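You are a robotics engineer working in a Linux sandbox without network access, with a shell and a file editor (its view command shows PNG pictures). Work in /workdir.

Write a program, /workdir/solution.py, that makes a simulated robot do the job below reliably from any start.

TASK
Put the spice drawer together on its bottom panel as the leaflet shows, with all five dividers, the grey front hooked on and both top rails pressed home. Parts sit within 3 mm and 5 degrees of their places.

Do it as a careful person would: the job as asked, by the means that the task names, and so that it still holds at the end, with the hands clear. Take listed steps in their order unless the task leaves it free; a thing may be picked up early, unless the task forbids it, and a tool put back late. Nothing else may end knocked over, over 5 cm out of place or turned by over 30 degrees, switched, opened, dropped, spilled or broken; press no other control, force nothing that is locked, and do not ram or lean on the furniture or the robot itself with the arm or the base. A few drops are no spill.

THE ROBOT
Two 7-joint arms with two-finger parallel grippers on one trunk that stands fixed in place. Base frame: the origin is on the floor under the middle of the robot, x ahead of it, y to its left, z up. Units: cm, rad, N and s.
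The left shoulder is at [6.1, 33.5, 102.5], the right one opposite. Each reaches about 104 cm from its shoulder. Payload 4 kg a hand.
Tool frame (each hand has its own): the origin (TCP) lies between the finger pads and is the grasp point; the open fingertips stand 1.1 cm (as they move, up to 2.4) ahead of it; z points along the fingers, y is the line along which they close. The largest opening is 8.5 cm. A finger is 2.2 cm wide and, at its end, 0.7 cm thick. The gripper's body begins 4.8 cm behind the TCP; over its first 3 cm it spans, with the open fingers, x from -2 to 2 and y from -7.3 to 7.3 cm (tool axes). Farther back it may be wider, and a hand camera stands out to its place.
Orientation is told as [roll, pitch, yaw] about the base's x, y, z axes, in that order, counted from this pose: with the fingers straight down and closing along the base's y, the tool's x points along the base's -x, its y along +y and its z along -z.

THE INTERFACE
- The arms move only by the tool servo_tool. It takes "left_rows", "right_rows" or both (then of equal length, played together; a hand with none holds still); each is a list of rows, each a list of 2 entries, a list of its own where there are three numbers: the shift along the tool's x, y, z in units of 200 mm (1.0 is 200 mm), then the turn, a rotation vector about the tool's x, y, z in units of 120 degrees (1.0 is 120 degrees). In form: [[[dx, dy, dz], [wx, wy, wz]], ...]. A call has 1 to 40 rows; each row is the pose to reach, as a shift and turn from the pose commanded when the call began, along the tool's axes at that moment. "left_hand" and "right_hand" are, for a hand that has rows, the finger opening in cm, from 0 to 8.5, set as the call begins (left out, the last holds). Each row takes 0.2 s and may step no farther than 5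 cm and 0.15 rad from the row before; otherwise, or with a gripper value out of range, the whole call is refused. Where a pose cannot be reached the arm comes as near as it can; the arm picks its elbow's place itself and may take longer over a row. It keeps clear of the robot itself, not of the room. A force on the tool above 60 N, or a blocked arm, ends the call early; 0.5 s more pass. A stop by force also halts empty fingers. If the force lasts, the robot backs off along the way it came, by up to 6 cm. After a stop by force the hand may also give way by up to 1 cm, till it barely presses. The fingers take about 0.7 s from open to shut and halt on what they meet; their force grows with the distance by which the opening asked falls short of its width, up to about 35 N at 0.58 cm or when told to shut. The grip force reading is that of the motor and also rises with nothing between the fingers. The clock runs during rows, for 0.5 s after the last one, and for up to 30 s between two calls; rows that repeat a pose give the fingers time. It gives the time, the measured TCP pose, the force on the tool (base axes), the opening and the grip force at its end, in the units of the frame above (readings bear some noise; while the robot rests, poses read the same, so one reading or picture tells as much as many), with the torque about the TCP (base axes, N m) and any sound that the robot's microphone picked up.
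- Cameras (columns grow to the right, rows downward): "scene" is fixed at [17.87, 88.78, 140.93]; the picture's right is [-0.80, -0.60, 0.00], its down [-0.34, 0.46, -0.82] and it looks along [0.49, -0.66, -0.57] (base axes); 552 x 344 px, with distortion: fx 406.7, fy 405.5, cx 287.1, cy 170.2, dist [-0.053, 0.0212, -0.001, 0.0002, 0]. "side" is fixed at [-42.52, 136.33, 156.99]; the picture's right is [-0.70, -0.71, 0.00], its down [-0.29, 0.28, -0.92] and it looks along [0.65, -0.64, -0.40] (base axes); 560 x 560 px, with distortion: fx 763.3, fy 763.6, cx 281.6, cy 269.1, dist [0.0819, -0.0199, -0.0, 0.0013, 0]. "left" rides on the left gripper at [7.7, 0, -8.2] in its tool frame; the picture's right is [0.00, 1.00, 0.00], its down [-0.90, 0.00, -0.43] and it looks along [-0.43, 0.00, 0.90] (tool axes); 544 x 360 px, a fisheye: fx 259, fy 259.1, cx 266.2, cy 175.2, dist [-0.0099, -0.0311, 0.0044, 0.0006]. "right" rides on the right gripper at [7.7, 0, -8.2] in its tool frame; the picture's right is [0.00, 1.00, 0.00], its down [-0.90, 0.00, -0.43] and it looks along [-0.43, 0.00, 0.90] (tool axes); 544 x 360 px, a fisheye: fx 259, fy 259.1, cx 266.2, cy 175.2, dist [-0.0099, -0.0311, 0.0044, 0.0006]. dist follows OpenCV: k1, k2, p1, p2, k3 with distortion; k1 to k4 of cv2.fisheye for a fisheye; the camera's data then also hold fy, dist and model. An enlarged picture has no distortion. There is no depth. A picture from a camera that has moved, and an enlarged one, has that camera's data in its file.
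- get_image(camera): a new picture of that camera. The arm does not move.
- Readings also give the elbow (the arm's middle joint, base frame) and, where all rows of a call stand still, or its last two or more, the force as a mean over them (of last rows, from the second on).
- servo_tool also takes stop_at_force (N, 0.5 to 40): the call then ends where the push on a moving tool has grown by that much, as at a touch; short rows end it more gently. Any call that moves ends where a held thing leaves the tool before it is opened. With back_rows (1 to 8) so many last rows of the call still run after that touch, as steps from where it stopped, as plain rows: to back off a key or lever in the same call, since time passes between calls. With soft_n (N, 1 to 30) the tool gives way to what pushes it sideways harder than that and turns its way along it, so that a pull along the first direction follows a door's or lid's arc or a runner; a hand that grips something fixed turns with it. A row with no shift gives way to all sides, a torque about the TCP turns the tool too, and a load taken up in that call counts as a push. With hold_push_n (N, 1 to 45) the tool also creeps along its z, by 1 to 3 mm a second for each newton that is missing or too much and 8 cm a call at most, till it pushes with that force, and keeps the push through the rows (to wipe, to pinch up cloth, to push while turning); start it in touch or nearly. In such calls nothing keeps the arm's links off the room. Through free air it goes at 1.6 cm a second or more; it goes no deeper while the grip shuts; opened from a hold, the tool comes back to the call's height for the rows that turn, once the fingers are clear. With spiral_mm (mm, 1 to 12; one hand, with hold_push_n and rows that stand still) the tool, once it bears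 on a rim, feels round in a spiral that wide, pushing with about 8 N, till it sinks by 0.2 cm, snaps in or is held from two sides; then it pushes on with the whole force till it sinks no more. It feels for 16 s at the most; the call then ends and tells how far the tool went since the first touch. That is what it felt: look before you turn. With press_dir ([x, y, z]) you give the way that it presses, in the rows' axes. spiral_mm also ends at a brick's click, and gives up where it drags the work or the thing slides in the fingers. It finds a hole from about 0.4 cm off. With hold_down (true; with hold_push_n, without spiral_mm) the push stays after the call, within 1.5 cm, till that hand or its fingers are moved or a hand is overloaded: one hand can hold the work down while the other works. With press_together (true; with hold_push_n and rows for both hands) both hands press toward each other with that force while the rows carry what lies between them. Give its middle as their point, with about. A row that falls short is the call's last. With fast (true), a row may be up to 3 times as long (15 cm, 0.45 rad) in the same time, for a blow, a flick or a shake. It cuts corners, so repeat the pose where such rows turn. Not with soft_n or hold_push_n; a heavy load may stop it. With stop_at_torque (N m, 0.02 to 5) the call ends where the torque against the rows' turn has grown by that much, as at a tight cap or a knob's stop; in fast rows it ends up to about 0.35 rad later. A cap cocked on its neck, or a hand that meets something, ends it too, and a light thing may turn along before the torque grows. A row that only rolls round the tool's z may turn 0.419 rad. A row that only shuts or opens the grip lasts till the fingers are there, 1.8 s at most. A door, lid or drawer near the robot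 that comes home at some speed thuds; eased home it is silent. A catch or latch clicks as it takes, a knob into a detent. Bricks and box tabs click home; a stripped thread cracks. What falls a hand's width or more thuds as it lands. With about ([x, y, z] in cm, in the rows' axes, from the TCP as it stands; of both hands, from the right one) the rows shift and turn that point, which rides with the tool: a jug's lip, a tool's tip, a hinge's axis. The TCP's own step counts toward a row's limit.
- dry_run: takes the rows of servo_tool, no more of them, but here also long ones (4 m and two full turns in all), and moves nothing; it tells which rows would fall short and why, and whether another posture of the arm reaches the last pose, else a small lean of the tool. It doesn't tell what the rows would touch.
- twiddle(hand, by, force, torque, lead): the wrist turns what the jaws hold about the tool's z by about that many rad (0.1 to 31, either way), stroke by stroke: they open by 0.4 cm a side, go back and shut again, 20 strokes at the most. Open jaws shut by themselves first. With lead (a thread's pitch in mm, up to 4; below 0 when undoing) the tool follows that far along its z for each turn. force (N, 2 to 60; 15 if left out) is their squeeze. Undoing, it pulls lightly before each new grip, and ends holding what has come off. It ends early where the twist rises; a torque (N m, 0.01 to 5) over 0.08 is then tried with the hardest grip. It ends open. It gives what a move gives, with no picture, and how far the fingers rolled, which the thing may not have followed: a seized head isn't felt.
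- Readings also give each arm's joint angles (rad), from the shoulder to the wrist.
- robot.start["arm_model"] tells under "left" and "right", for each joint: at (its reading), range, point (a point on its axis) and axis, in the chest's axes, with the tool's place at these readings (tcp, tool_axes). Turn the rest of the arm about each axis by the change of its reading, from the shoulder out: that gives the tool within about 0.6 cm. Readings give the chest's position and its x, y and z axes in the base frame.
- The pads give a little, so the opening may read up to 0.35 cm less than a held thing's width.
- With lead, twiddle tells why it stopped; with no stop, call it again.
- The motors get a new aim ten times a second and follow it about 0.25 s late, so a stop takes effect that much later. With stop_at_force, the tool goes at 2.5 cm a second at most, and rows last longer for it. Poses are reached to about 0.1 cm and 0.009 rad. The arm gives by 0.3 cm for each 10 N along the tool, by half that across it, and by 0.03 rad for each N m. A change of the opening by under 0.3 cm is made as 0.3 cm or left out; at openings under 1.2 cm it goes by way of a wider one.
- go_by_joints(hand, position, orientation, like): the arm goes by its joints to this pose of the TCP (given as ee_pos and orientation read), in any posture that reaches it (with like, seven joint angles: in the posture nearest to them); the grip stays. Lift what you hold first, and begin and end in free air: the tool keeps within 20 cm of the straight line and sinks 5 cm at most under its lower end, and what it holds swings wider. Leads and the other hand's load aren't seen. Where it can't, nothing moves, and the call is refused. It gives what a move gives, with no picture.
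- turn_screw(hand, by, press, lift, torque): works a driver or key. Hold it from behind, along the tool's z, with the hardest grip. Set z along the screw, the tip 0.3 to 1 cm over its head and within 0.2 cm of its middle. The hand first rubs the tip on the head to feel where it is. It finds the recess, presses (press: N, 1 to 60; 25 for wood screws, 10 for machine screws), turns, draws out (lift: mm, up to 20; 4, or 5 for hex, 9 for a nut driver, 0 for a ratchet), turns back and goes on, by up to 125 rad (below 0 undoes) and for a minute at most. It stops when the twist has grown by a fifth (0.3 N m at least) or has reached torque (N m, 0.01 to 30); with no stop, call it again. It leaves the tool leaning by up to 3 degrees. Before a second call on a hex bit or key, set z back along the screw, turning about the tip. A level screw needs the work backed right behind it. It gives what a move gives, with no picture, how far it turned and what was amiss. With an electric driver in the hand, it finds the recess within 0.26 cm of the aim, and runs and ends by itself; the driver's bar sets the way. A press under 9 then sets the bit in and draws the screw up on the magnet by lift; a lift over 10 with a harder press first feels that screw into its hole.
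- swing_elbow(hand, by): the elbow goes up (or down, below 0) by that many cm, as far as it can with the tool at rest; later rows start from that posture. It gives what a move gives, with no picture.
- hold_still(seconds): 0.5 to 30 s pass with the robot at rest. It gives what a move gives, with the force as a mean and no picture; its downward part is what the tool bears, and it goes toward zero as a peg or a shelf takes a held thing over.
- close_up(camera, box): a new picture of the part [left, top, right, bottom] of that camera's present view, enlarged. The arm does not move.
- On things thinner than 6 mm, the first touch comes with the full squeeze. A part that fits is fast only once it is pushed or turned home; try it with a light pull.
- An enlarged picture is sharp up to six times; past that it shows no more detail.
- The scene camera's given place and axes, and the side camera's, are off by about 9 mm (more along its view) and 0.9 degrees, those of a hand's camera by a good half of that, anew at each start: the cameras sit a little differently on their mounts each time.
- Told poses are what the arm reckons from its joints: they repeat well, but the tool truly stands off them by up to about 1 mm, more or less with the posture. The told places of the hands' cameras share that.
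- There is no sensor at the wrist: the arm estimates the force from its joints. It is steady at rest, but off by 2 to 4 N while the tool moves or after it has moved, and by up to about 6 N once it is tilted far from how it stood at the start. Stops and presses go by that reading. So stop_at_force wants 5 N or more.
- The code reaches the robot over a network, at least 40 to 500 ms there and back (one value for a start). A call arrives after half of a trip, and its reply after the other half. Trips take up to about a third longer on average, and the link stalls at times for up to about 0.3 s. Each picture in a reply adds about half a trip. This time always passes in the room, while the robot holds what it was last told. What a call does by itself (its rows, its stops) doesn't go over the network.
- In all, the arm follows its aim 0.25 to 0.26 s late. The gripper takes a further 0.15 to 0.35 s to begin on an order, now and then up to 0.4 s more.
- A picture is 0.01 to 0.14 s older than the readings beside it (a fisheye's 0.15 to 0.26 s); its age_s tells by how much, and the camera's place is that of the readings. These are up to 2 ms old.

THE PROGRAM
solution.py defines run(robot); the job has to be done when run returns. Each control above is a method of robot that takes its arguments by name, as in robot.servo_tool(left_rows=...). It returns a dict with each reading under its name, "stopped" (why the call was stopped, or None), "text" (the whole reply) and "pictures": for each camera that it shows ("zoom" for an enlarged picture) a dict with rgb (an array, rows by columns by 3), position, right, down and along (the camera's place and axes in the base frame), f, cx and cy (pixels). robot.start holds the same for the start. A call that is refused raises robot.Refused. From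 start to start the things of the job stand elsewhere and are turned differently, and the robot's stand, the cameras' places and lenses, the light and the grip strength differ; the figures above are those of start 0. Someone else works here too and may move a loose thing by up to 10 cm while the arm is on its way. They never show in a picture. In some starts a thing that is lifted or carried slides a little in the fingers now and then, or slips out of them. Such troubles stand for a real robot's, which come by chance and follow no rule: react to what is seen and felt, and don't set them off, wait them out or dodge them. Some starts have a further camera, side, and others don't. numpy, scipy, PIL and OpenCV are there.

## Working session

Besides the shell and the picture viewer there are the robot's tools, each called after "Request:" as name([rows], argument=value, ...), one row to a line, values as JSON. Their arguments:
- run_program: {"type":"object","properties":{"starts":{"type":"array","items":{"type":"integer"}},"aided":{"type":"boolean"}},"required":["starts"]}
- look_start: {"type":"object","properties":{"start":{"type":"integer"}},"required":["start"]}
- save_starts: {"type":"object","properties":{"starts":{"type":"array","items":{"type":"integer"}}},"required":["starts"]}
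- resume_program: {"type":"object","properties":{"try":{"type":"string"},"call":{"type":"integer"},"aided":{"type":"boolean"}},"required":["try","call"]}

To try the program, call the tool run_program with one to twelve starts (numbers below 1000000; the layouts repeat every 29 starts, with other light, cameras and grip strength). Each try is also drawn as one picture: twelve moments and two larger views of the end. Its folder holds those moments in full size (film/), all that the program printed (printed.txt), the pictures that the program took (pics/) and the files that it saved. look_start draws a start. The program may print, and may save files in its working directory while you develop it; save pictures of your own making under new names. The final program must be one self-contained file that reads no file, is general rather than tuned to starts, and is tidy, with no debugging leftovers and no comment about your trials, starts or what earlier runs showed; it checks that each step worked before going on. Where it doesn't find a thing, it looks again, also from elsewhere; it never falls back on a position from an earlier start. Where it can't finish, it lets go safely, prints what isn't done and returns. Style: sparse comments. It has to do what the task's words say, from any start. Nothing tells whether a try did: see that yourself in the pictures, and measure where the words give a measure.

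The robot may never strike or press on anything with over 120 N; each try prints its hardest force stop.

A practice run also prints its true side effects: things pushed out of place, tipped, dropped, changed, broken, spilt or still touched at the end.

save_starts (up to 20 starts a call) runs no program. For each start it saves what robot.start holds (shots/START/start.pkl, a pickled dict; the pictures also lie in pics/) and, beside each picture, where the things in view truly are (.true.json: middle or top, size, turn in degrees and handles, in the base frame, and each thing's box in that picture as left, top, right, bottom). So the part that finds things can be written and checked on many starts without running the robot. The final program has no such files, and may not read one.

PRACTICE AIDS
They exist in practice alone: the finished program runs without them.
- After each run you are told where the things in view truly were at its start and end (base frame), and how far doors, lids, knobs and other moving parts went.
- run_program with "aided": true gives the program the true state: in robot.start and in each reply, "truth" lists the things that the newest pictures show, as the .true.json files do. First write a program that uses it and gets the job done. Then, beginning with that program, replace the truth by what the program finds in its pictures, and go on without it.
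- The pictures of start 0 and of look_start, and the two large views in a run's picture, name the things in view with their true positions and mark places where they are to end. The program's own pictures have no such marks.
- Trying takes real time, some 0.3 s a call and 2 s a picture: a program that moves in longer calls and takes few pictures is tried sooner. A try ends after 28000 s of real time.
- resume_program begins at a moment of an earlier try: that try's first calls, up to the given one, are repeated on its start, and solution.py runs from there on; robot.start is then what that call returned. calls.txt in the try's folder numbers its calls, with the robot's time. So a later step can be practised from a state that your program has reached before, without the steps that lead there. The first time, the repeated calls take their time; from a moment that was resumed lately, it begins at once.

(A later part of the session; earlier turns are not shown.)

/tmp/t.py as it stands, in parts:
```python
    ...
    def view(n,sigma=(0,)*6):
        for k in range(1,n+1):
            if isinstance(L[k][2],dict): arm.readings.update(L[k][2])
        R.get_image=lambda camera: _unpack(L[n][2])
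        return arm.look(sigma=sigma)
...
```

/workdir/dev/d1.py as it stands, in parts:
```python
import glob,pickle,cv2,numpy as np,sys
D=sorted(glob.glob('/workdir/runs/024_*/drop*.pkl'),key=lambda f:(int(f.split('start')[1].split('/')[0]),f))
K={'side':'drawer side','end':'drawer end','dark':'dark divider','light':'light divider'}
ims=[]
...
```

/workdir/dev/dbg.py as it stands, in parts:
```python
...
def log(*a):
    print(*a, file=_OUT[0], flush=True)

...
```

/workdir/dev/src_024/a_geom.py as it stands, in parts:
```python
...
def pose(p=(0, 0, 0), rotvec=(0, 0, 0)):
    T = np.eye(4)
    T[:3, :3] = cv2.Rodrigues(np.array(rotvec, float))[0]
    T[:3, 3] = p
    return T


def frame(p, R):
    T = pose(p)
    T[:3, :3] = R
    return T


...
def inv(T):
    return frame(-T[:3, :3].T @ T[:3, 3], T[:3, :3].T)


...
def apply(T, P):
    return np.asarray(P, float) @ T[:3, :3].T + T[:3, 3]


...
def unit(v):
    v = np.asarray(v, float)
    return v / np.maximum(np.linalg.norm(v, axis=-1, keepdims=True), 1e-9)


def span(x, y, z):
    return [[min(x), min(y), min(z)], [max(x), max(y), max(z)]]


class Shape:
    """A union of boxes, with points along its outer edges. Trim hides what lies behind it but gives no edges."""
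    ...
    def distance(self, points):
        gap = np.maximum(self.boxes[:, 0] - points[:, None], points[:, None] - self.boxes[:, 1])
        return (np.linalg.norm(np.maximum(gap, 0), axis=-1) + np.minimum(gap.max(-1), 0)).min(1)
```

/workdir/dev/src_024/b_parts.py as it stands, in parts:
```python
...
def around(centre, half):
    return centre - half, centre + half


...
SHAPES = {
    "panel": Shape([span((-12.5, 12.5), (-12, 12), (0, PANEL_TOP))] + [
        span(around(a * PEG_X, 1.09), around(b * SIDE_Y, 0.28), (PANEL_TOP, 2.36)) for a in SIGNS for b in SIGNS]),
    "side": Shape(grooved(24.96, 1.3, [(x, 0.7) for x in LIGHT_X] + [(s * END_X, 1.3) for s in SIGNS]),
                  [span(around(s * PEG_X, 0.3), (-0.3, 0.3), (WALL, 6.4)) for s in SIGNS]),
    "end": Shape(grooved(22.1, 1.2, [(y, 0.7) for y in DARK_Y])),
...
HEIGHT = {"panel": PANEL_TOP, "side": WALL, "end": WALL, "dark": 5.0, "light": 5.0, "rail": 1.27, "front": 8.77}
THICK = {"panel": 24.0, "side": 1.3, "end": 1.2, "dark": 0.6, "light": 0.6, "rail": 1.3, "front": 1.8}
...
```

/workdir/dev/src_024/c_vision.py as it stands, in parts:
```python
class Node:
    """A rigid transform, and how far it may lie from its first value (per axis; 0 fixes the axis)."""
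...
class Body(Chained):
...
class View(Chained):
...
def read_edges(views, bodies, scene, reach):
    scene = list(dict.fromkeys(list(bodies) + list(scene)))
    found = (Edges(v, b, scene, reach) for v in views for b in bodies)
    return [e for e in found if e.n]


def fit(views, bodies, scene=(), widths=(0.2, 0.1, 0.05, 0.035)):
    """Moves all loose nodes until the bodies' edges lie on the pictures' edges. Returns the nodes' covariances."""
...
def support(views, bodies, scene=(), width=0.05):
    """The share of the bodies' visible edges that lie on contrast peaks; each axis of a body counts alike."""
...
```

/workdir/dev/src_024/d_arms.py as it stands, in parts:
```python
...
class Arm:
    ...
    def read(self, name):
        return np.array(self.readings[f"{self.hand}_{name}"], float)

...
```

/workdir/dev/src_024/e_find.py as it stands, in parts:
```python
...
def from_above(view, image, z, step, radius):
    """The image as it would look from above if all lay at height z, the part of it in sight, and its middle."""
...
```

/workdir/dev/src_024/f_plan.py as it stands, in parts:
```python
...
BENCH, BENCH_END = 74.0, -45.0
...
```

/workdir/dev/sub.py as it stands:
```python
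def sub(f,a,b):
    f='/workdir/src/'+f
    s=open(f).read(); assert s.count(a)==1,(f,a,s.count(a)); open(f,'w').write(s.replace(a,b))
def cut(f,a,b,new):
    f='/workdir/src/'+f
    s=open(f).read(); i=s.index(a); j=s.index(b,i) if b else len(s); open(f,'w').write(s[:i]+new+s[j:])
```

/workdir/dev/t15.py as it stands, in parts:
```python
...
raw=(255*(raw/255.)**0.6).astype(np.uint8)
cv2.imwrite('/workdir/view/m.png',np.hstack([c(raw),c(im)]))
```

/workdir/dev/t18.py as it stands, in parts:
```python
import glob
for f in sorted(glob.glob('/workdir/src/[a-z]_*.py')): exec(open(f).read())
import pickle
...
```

View /workdir/view/d0.png

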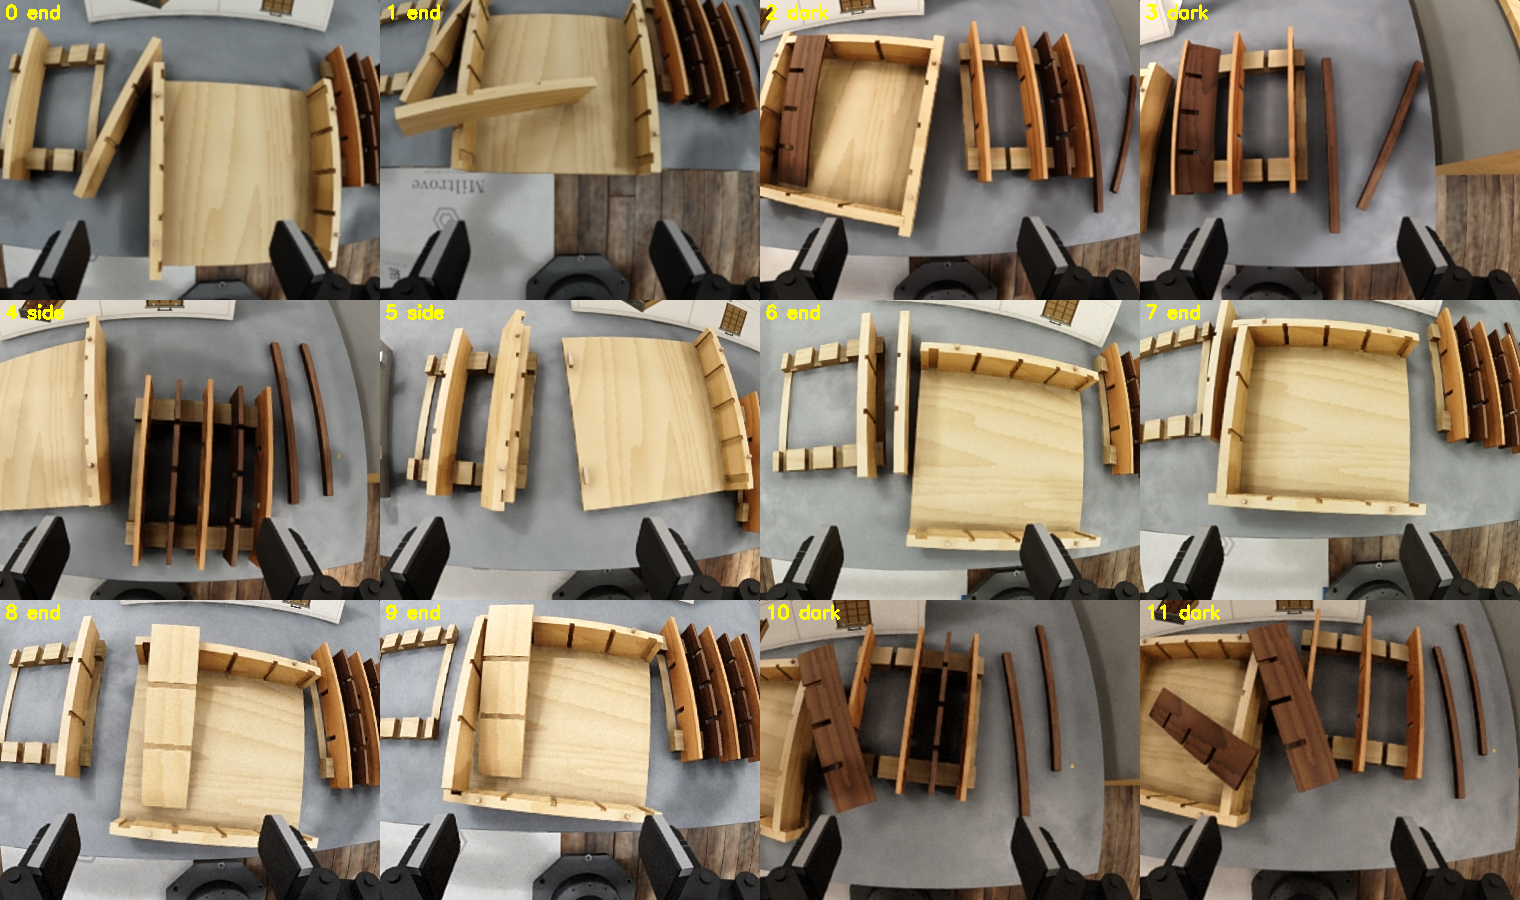

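View /workdir/view/d1.png

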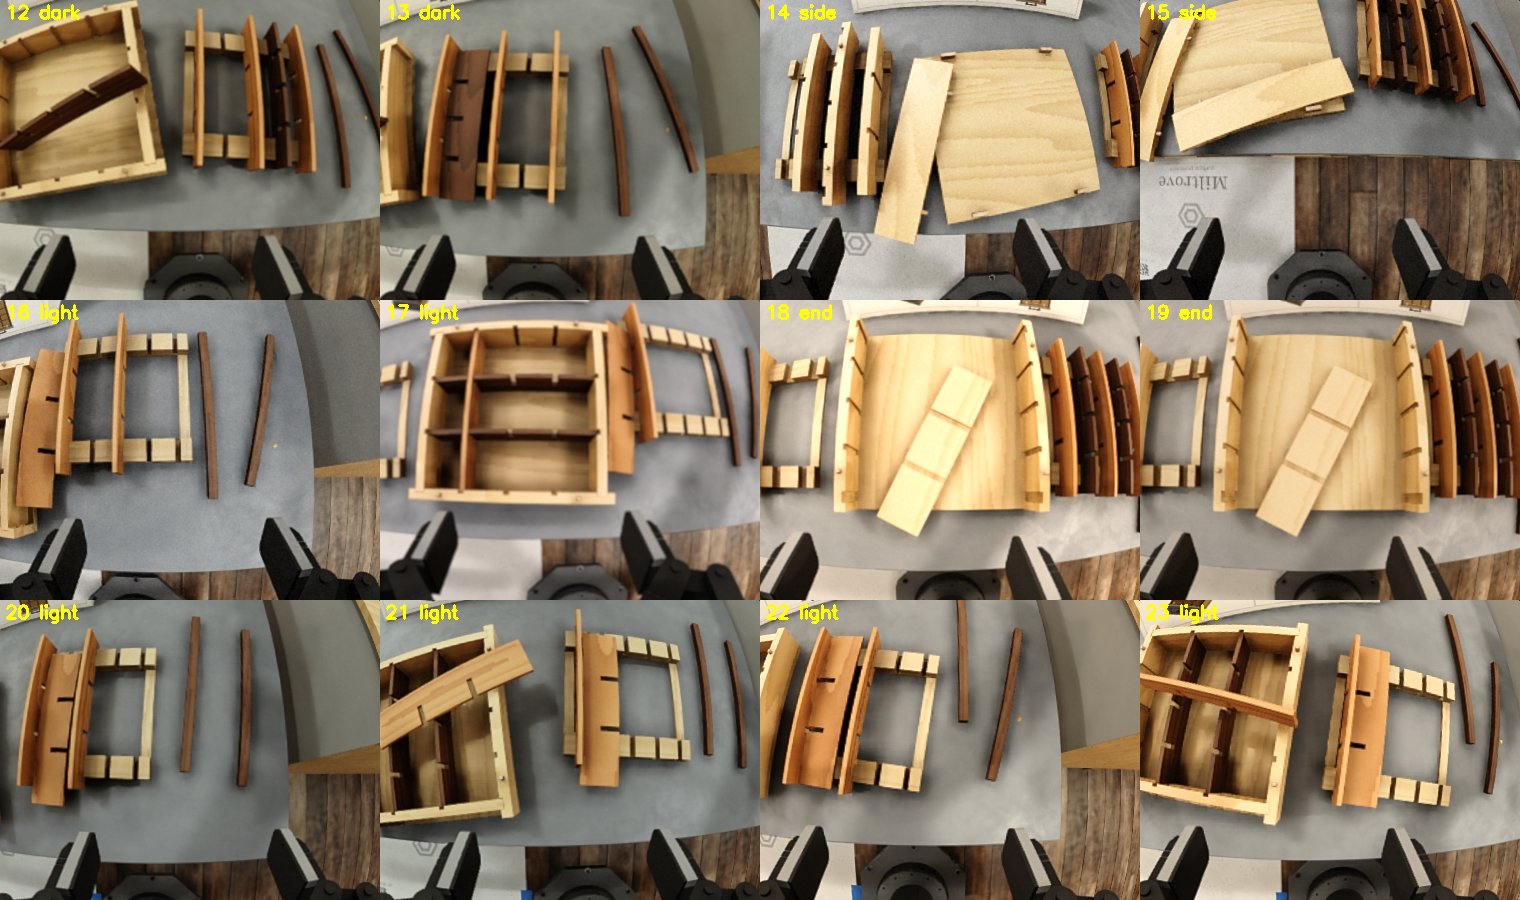

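```bash
cd /workdir && python3 -c "import cv2;print(cv2.__version__, cv2.createLineSegmentDetector)" && cat >> src/e_find.py <<'EOF'


class Overhead:
    """A view redrawn as from straight above, where straight edges are straight; and the ends of the long ones."""
    STEP, RADIUS = 0.1, 30

    def __init__(self, view, z):
        image, seen, middle = from_above(view, np.log(view.rgb + 8), z, self.STEP, self.RADIUS)
        self.eye, self.corner = view.T[:3, 3], np.r_[middle - self.RADIUS, z]
        slope = cv2.Sobel(image, cv2.CV_32F, 1, 0) + 1j * cv2.Sobel(image, cv2.CV_32F, 0, 1)
        self.field = (slope**2).sum(-1) / ((np.abs(slope) ** 2).sum(-1) + 0.1) * seen
        shades = [np.clip(120 * (image[..., k] - 3.5), 0, 255).astype(np.uint8) for k in (0, 2)]
        ends = np.concatenate([cv2.createLineSegmentDetector().detect(s)[0] for s in shades]).reshape(-1, 2, 2)
        ends = self.corner + np.pad(ends * self.STEP, ((0, 0), (0, 0), (0, 1)))
        self.ends = ends[np.linalg.norm(ends[:, 1] - ends[:, 0], axis=1) > 4]

    def pixels(self, P):
        way = P - self.eye
        xy = (self.eye - self.corner)[:2] + way[..., :2] * (self.corner[2] - self.eye[2]) / way[..., 2:]
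        return xy @ (1, 1j) / self.STEP

    def strength(self, P, along):
        """How clearly the picture shows an edge through each point in its direction, from -1 to 1."""
        at = self.pixels(P)
        rows, columns = (np.clip(v.round(), 0, len(self.field) - 1).astype(int) for v in (at.imag, at.real))
        return -(self.field[rows, columns] * np.exp(-2j * np.angle(self.pixels(P + 0.1 * along) - at))).real


def loose_edges(overheads, scene, low, high):
    """The ends of straight edges that all views agree on, between two heights and off the known bodies; best first."""
    lines = []
    for a, b in itertools.permutations(overheads, 2):
        planes = np.cross(b.ends[:, 0] - b.eye, b.ends[:, 1] - b.eye)
        reach = (planes @ (b.eye - a.eye)) / ((a.ends - a.eye) @ planes.T + 1e-9)
        ends = (a.eye + (a.ends - a.eye)[:, None] * reach.transpose(0, 2, 1)[..., None]).reshape(-1, 2, 3)
        level = np.abs(unit(ends[:, 1] - ends[:, 0])[:, 2]) < 0.6
        lines.append(ends[level & (ends[..., 2].min(1) > low) & (ends[..., 2].max(1) < high)])
    lines = np.concatenate(lines)
    P = np.linspace(lines[:, 0], lines[:, 1], 12, axis=1)
    way = lines[:, 1] - lines[:, 0]
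    clear = np.mean([o.strength(P, unit(way)[:, None]) for o in overheads], (0, 2))
    kept = []
    for k in np.argsort(-(clear - 0.3) * np.linalg.norm(way, axis=1) ** 0.5)[:3000]:
        if clear[k] > 0.4 and all(b.shape.distance(apply(inv(b.T), P[k])).mean() > 0.35 for b in scene) and all(
                np.linalg.norm(np.cross(lines[k] - p, unit(q - p)), axis=1).max() > 0.4 for p, q in kept):
            kept.append(lines[k])
            yield lines[k]


def boards_along(overheads, shape, line, lengthwise):
    """The likeliest pose of a plain board that has the line as one of its long edges."""
    x = unit(line[1] - line[0]) * np.sign((line[1] - line[0]) @ lengthwise)
    y = unit(np.cross((0, 0, 1), x))
    slack = max(shape.hi[0] - np.linalg.norm(line[1] - line[0]) / 2, 0) + 0.6
    rolls = np.array([frame(line.mean(0), np.c_[x, y, np.cross(x, y)]) @ pose(rotvec=(roll, 0, 0)) @ pose((0, s, 0))
                      for roll in np.arange(0, 2 * math.pi, 0.06) for s in (shape.lo[1], shape.hi[1])])

    def scores(T, axis):
        some, total, count = shape.along[:, axis] > 0, 0, 1e-6
        P, D, N0, N1 = (v[some] @ T[:, :3, :3].transpose(0, 2, 1)
                        for v in (shape.points, shape.along, *shape.normals.transpose(1, 0, 2)))
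        P = P + T[:, None, :3, 3]
        for o in overheads:
            seen = np.maximum(*((N * unit(o.eye - P)).sum(-1) for N in (N0, N1))) > 0.1
            total, count = total + (o.strength(P, D) * seen).sum(1), count + seen.sum(1)
        return total / count

    T = np.array([T @ pose((s, 0, 0)) for T in rolls[np.argsort(-scores(rolls, 0))[:24]]
                  for s in np.arange(-slack, slack, 0.2)])
    score = scores(T, 0) + 0.7 * scores(T, 2) + 0.2 * scores(T, 1)
    return score.max(), T[score.argmax()]


def fallen(views, kind, scene, near):
    """The pose of a board that was dropped at the pose near and may lie any way up, or None."""
    shape, t = SHAPES[kind], THICK[kind] / 2
    plain = Shape([span(around(0, shape.hi[0]), (-t, t), (0, HEIGHT[kind]))], step=1.2)
    overheads = [Overhead(view, BENCH + 4) for view in views]
    lines = itertools.islice(loose_edges(overheads, scene, BENCH - 0.3, BENCH + 16), 40)
    guesses = sorted((boards_along(overheads, plain, line, near[:3, 0]) for line in lines), key=lambda g: -g[0])
    fits = []
    for (_, T), turn in itertools.product(guesses[:10], (0, math.pi)):
        body = Body(shape, [Node(T @ pose((0, 0, HEIGHT[kind] * bool(turn)), (turn, 0, 0)), (0.3, 0.3, 0.3, 0.1, 0.03, 0.03))])
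        fit(views, [body], scene)
        P = apply(body.T, shape.points)
        depth = np.min([P[:, 2] - BENCH] + [b.shape.distance(apply(inv(b.T), P)) for b in scene], 0)
        score = support(views, [body], scene)
        if (depth < -0.15).mean() < 0.05:
            fits.append(((score - 0.5) * sum(e.n for e in read_edges(views, [body], scene, 0.25)), score, body.T))
    DEBUG.append((guesses, fits))
    _, score, T = max(fits + [(0, 0, None)], key=lambda f: f[0])
    return T if score > 0.7 else None
EOF
cat > dev/d2.py <<'EOF'
import glob,pickle,sys,time
for f in sorted(glob.glob('/workdir/src/[a-z]_*.py')): exec(compile(open(f).read(),f,'exec'))
np.set_printoptions(precision=2,suppress=True,linewidth=200)
D=sorted(glob.glob('/workdir/runs/024_*/drop*.pkl'),key=lambda f:(int(f.split('start')[1].split('/')[0]),f))
K={'side':'drawer side','end':'drawer end','dark':'dark divider','light':'light divider'}
def load(i):
    d=pickle.load(open(D[i],'rb'))
    views=[View(p,[Node(T)],[Body(Shape([],list(b)),[Node(S)]) for b,S in scr]) for p,T,scr in d['views']]
    scene=[Body(SHAPES[k],[Node(T)],k) for k,T in d['scene']]
    if i%2 and FOUND.get(i-1) is not None: scene.append(Body(SHAPES[d['kind']],[Node(FOUND[i-1])],d['kind']))
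    return d,views,scene
try: FOUND=pickle.load(open('/tmp/found.pkl','rb'))
except Exception: FOUND={}
if sys.argv[0].endswith('d2.py'):
  ims=[]
  for i in [int(a) for a in sys.argv[1:]] or [i for i in range(24) if i!=19]:
    d,views,scene=load(i); DEBUG=[]; t0=time.time()
    T=fallen(views,d['kind'],scene,d['at']); FOUND[i]=T
    g,fits=DEBUG[0]; fits.sort(key=lambda f:-f[0])
    s=f"{i} {d['kind']} {time.time()-t0:.0f}s g {np.array([x[0] for x in g[:4]])} n{len(g)} f {[(int(a),round(b,2)) for a,b,_ in fits[:4]]}"
    im=views[0].rgb[:,:,::-1].astype(np.uint8).copy()
    if fits:
        T=fits[0][2]; c=apply(T,(0,0,HEIGHT[d['kind']]/2)); t=min([t for t in d['truth'] if t['name']==K[d['kind']]],key=lambda t:np.linalg.norm(t['centre']-c))
        s+=f" err {c-t['centre']} tilt {math.degrees(math.acos(T[2,2])):.0f}/{t['tilt']}"
        for e in read_edges([views[0]],[Body(SHAPES[d['kind']],[Node(T)])],scene,0.25):
            for uv in e.uv: cv2.circle(im,tuple(uv.round().astype(int)),1,(0,255,0),-1)
    im=im[:300,100:480].copy(); cv2.putText(im,str(i),(5,18),0,0.6,(0,255,255),2); ims.append(im)
    print(s,flush=True)
  pickle.dump(FOUND,open('/tmp/found.pkl','wb'))
  ims+=[ims[0]*0]*(-len(ims)%4); cv2.imwrite('/workdir/view/m.png',np.vstack([np.hstack(ims[r:r+4]) for r in range(0,len(ims),4)]))
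EOF
python3 dev/d2.py
```

```text
4.12.0 <built-in function createLineSegmentDetector>
0 end 5s g [1.5  1.38 1.35 1.23] n40 f [(230, 0.94), (229, 0.94), (127, 0.92), (113, 0.91)] err [0.11 0.07 0.04] tilt 0/0
1 end 6s g [1.38 1.25 1.1  1.03] n40 f [(199, 0.95), (199, 0.95), (198, 0.94), (198, 0.94)] err [ 0.07 -0.01 -0.02] tilt 22/22
2 dark 5s g [1.46 1.42 1.3  1.22] n40 f [(220, 0.94), (215, 0.93), (215, 0.93), (108, 0.71)] err [0.06 0.05 0.04] tilt 90/90
3 dark 5s g [1.22 1.2  1.16 1.15] n40 f [(103, 0.68), (100, 0.69), (76, 0.63), (76, 0.68)] err [-0.19  0.21  1.16] tilt 47/51
4 side 6s g [1.48 1.1  1.02 0.98] n40 f [(305, 0.96), (37, 0.56), (18, 0.55), (6, 0.52)] err [-0.03 -0.15 -0.4 ] tilt 1/0
5 side 7s g [1.27 1.16 0.98 0.88] n40 f [(209, 0.89), (51, 0.57), (47, 0.57), (35, 0.64)] err [-0.02  0.11 -0.28] tilt 27/27
6 end 5s g [1.35 1.31 1.1  1.05] n40 f [(208, 0.98), (208, 0.98), (208, 0.98), (207, 0.98)] err [0.01 0.   0.  ] tilt 0/0
7 end 5s g [1.15 1.14 1.06 1.05] n40 f [(229, 0.95), (96, 0.69), (61, 0.65), (35, 0.6)] err [ 0.   -0.01  0.06] tilt 180/0
8 end 7s g [1.31 1.25 1.19 1.05] n40 f [(238, 0.97), (170, 0.85), (169, 0.85), (168, 0.84)] err [ 0.04 -0.05  0.06] tilt 180/0
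9 end 5s g [1.2  1.06 1.03 0.86] n40 f [(143, 0.78), (123, 0.75), (112, 0.71), (79, 0.7)] err [-0.01  0.32  0.04] tilt 7/5
10 dark 4s g [1.25 1.21 1.15 1.12] n40 f [(94, 0.72), (93, 0.72), (92, 0.72), (91, 0.72)] err [-0.09 -3.62  0.13] tilt 180/0
11 dark 4s g [1.48 1.44 1.39 1.21] n40 f [(217, 0.95), (215, 0.95), (214, 0.94), (169, 0.84)] err [ 0.12  0.04 -0.  ] tilt 98/97
12 dark 4s g [1.45 1.43 1.3  1.19] n40 f [(207, 0.9), (206, 0.9), (206, 0.9), (206, 0.9)] err [ 0.1   0.07 -0.03] tilt 17/17
13 dark 4s g [1.51 1.51 1.07 1.06] n40 f []
14 side 5s g [1.28 1.28 1.23 1.2 ] n40 f [(164, 0.74), (160, 0.73), (159, 0.73), (158, 0.73)] err [0.01 0.37 0.04] tilt 96/83
15 side 7s g [1.55 1.5  1.45 1.44] n40 f [(201, 0.76), (201, 0.76), (201, 0.76), (200, 0.76)] err [-0.51 -0.07  0.08] tilt 91/89
16 light 4s g [1.43 1.35 1.33 1.27] n40 f [(184, 0.92), (184, 0.92), (183, 0.91), (132, 0.84)] err [0.02 0.09 0.02] tilt 4/4
17 light 5s g [1.39 1.35 1.32 1.31] n40 f [(95, 0.8), (83, 0.79), (73, 0.64), (62, 0.61)] err [-0.1  -0.91  0.15] tilt 23/0
18 end 5s g [1.31 1.28 0.97 0.96] n40 f [(162, 0.82), (157, 0.81), (107, 0.81), (105, 0.81)] err [0.03 0.02 0.08] tilt 90/90
20 light 3s g [1.58 1.34 1.34 1.28] n40 f [(108, 0.85), (71, 0.73), (42, 0.64), (8, 0.53)] err [0.05 0.08 0.07] tilt 3/3
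21 light 6s g [1.51 1.51 1.34 1.27] n40 f [(207, 0.88), (205, 0.88), (204, 0.88), (154, 0.86)] err [0.07 0.08 0.11] tilt 90/91
22 light 4s g [1.52 1.35 1.33 1.23] n40 f [(207, 0.95), (175, 0.95), (174, 0.95), (123, 0.8)] err [0.12 0.04 0.07] tilt 4/4
23 light 5s g [1.45 1.37 1.32 1.3 ] n40 f [(196, 0.95), (196, 0.95), (196, 0.95), (196, 0.95)] err [ 0.03 -0.03  0.09] tilt 2/2
```

```bash
cd /workdir && cat > /tmp/ed.py <<'EOF'
exec(open('/workdir/dev/sub.py').read())
sub('e_find.py','''        P = apply(body.T, shape.points)
        depth =''','''        P = apply(body.T, core)
        depth =''')
sub('e_find.py','''    overheads = [Overhead(view, BENCH + 4) for view in views]
''','''    core = [(x, 0, z) for x in np.linspace(-10, 10, 21) for z in (0.5, 2.5, 4.5)]
    overheads = [Overhead(view, BENCH + 4) for view in views]
''')
sub('e_find.py','(depth < -0.15).mean() < 0.05','(depth < 0).mean() < 0.1')
EOF
python3 /tmp/ed.py; rm -f /tmp/found.pkl; python3 dev/d2.py
```

```text
0 end 4s g [1.5  1.38 1.35 1.23] n40 f [(230, 0.94), (229, 0.94), (89, 0.67), (88, 0.66)] err [0.11 0.07 0.04] tilt 0/0
1 end 5s g [1.38 1.25 1.1  1.03] n40 f [(199, 0.95), (199, 0.95), (198, 0.94), (198, 0.94)] err [ 0.07 -0.01 -0.02] tilt 22/22
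2 dark 4s g [1.46 1.42 1.3  1.22] n40 f [(220, 0.94), (215, 0.93), (215, 0.93), (108, 0.71)] err [0.06 0.05 0.04] tilt 90/90
3 dark 4s g [1.22 1.2  1.16 1.15] n40 f [(143, 0.94), (103, 0.68), (100, 0.69), (76, 0.63)] err [0.03 0.12 0.01] tilt 50/51
4 side 5s g [1.48 1.1  1.02 0.98] n40 f [(305, 0.96), (37, 0.56)] err [-0.03 -0.15 -0.4 ] tilt 1/0
5 side 6s g [1.27 1.16 0.98 0.88] n40 f [(209, 0.89), (54, 0.6), (47, 0.59), (-34, 0.43)] err [-0.02  0.11 -0.28] tilt 27/27
6 end 4s g [1.35 1.31 1.1  1.05] n40 f [(208, 0.98), (208, 0.98), (208, 0.98), (207, 0.98)] err [0.01 0.   0.  ] tilt 0/0
7 end 5s g [1.15 1.14 1.06 1.05] n40 f [(35, 0.6), (35, 0.59), (35, 0.58), (33, 0.58)] err [-0.87  0.65  0.09] tilt 12/0
8 end 6s g [1.31 1.25 1.19 1.05] n40 f [(170, 0.85), (169, 0.85), (168, 0.84), (127, 0.86)] err [-0.01  0.01  0.11] tilt 90/90
9 end 5s g [1.06 1.03 0.86 0.82] n40 f [(145, 0.8), (123, 0.75), (39, 0.58), (37, 0.58)] err [-0.01  0.32  0.04] tilt 7/5
10 dark 4s g [1.25 1.21 1.15 1.12] n40 f [(94, 0.72), (93, 0.72), (92, 0.72), (91, 0.72)] err [-0.09 -3.62  0.13] tilt 180/0
11 dark 4s g [1.48 1.44 1.39 1.21] n40 f [(217, 0.95), (215, 0.95), (214, 0.94), (169, 0.84)] err [ 0.12  0.04 -0.  ] tilt 98/97
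12 dark 4s g [1.45 1.43 1.3  1.19] n40 f [(207, 0.9), (206, 0.9), (206, 0.9), (206, 0.9)] err [ 0.1   0.07 -0.03] tilt 17/17
13 dark 4s g [1.51 1.51 1.07 1.06] n40 f [(175, 0.95), (175, 0.96), (139, 0.82), (123, 0.79)] err [0.1  0.09 0.11] tilt 89/90
14 side 5s g [1.28 1.28 1.23 1.2 ] n40 f [(164, 0.74), (160, 0.73), (159, 0.73), (158, 0.73)] err [0.01 0.37 0.04] tilt 96/83
15 side 6s g [1.55 1.5  1.45 1.44] n40 f [(201, 0.76), (201, 0.76), (201, 0.76), (200, 0.76)] err [-0.51 -0.07  0.08] tilt 91/89
16 light 4s g [1.43 1.35 1.33 1.27] n40 f [(132, 0.84), (127, 0.83), (126, 0.83), (125, 0.83)] err [0.04 0.06 0.42] tilt 58/59
17 light 5s g [1.39 1.35 1.32 1.31] n40 f [(120, 0.88), (105, 0.91), (97, 0.89), (95, 0.8)] err [-0.16 -0.91  0.17] tilt 23/0
18 end 5s g [1.31 1.28 0.97 0.96] n40 f [(162, 0.82), (157, 0.81), (107, 0.81), (105, 0.81)] err [0.03 0.02 0.08] tilt 90/90
20 light 3s g [1.58 1.34 1.34 1.28] n40 f [(170, 0.92), (120, 0.8), (80, 0.71), (71, 0.73)] err [0.08 0.04 0.07] tilt 91/90
21 light 5s g [1.51 1.51 1.46 1.34] n40 f [(207, 0.88), (205, 0.88), (204, 0.88), (155, 0.86)] err [0.07 0.08 0.11] tilt 90/91
22 light 4s g [1.52 1.35 1.33 1.23] n40 f [(175, 0.95), (174, 0.95), (121, 0.8), (106, 0.74)] err [ 0.08 -0.02  0.11] tilt 91/90
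23 light 5s g [1.45 1.37 1.32 1.3 ] n40 f [(196, 0.95), (196, 0.95), (196, 0.95), (196, 0.95)] err [ 0.03 -0.03  0.09] tilt 2/2
```

View /workdir/view/m.png

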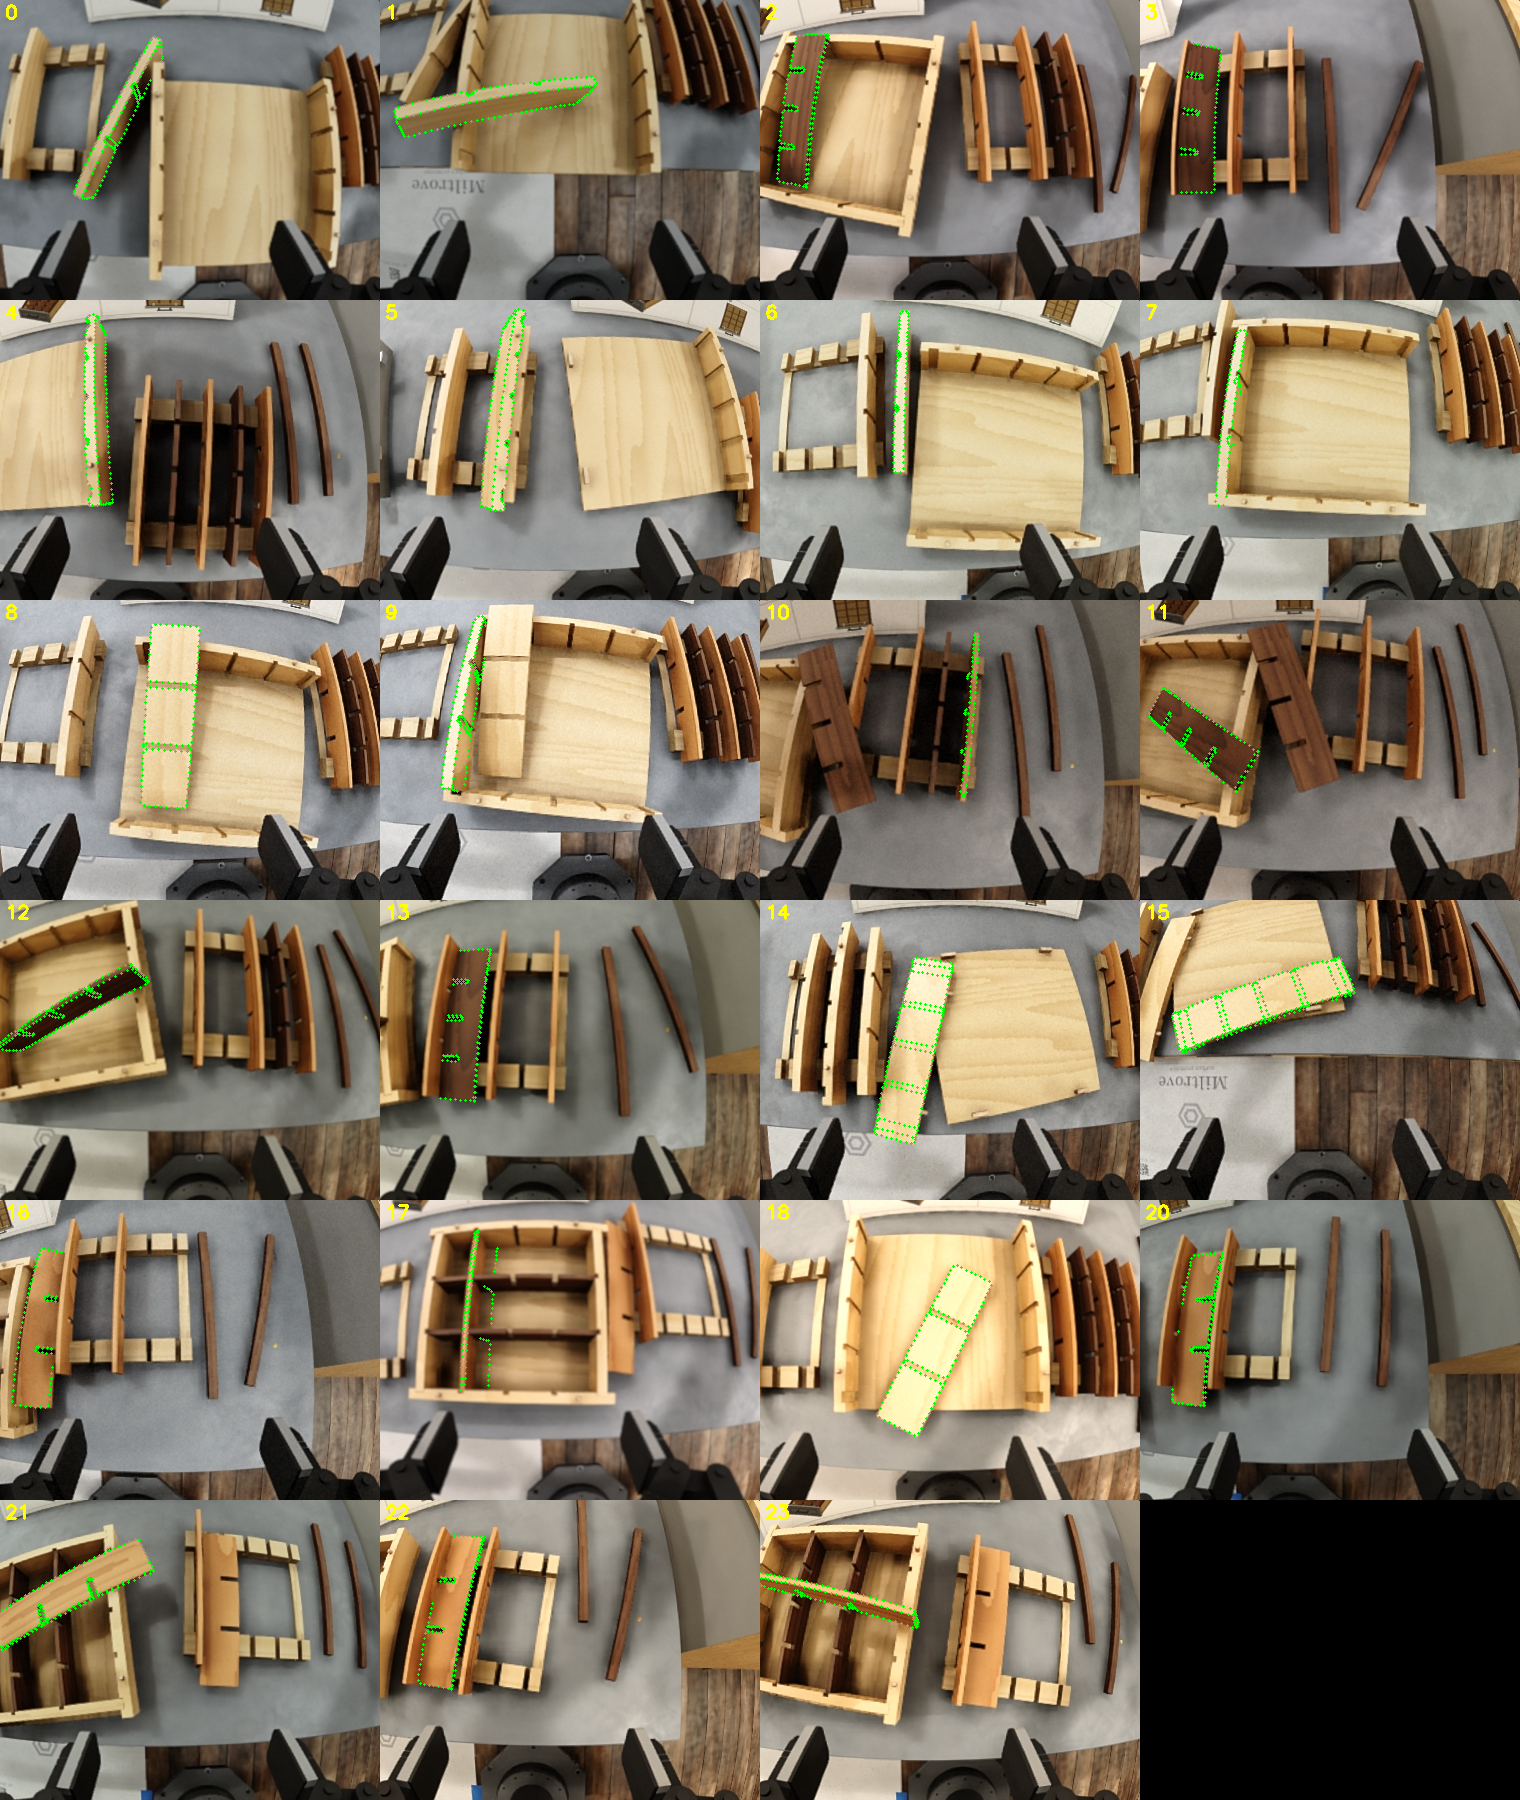

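```bash
cd /workdir && wc -l src/*.py && cat dev/build.sh && diff -r src dev/src_024 | head -20 && ls runs
```

```text
  113 src/a_geom.py
   63 src/b_parts.py
  187 src/c_vision.py
  242 src/d_arms.py
  194 src/e_find.py
  139 src/f_plan.py
  523 src/g_job.py
 1461 total
#!/bin/bash
# usage: build.sh extra files...
cd /workdir
cat src/[a-z]_*.py "$@" > solution.py
python3 -c "import ast;ast.parse(open('solution.py').read())" && wc -l solution.py
diff -r src/e_find.py dev/src_024/e_find.py
102,194d101
< 
< 
< class Overhead:
<     """A view redrawn as from straight above, where straight edges are straight; and the ends of the long ones."""
<     STEP, RADIUS = 0.1, 30
< 
<     def __init__(self, view, z):
<         image, seen, middle = from_above(view, np.log(view.rgb + 8), z, self.STEP, self.RADIUS)
<         self.eye, self.corner = view.T[:3, 3], np.r_[middle - self.RADIUS, z]
<         slope = cv2.Sobel(image, cv2.CV_32F, 1, 0) + 1j * cv2.Sobel(image, cv2.CV_32F, 0, 1)
<         self.field = (slope**2).sum(-1) / ((np.abs(slope) ** 2).sum(-1) + 0.1) * seen
<         shades = [np.clip(120 * (image[..., k] - 3.5), 0, 255).astype(np.uint8) for k in (0, 2)]
<         ends = np.concatenate([cv2.createLineSegmentDetector().detect(s)[0] for s in shades]).reshape(-1, 2, 2)
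<         ends = self.corner + np.pad(ends * self.STEP, ((0, 0), (0, 0), (0, 1)))
<         self.ends = ends[np.linalg.norm(ends[:, 1] - ends[:, 0], axis=1) > 4]
< 
<     def pixels(self, P):
<         way = P - self.eye
003_start0
004_start0
005_start0
006_start0
007_start0
008_start1
009_start1
010_start0
011_start1
012_start1
013_start29
013_start32
013_start38
013_start47
014_start30
014_start31
014_start33
014_start35
014_start37
014_start40
014_start42
014_start50
014_start52
014_start53
014_start55
014_start56
015_start58
015_start61
015_start68
015_start71
016_start100
016_start101
016_start102
016_start103
016_start104
016_start105
016_start106
016_start107
016_start108
016_start109
016_start110
016_start111
017_start100
017_start101
017_start102
017_start106
017_start107
017_start108
017_start111
017_start112
017_start113
017_start114
017_start115
017_start116
018_start107
019_start107
020_start107
021_start107
021_start114
022_start107
023_start101
023_start106
023_start112
023_start114
023_start117
023_start118
023_start119
023_start120
023_start121
023_start122
023_start123
023_start124
024_start0
024_start1
024_start11
024_start13
024_start2
024_start20
024_start23
024_start26
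024_start3
024_start5
024_start8
024_start9
```

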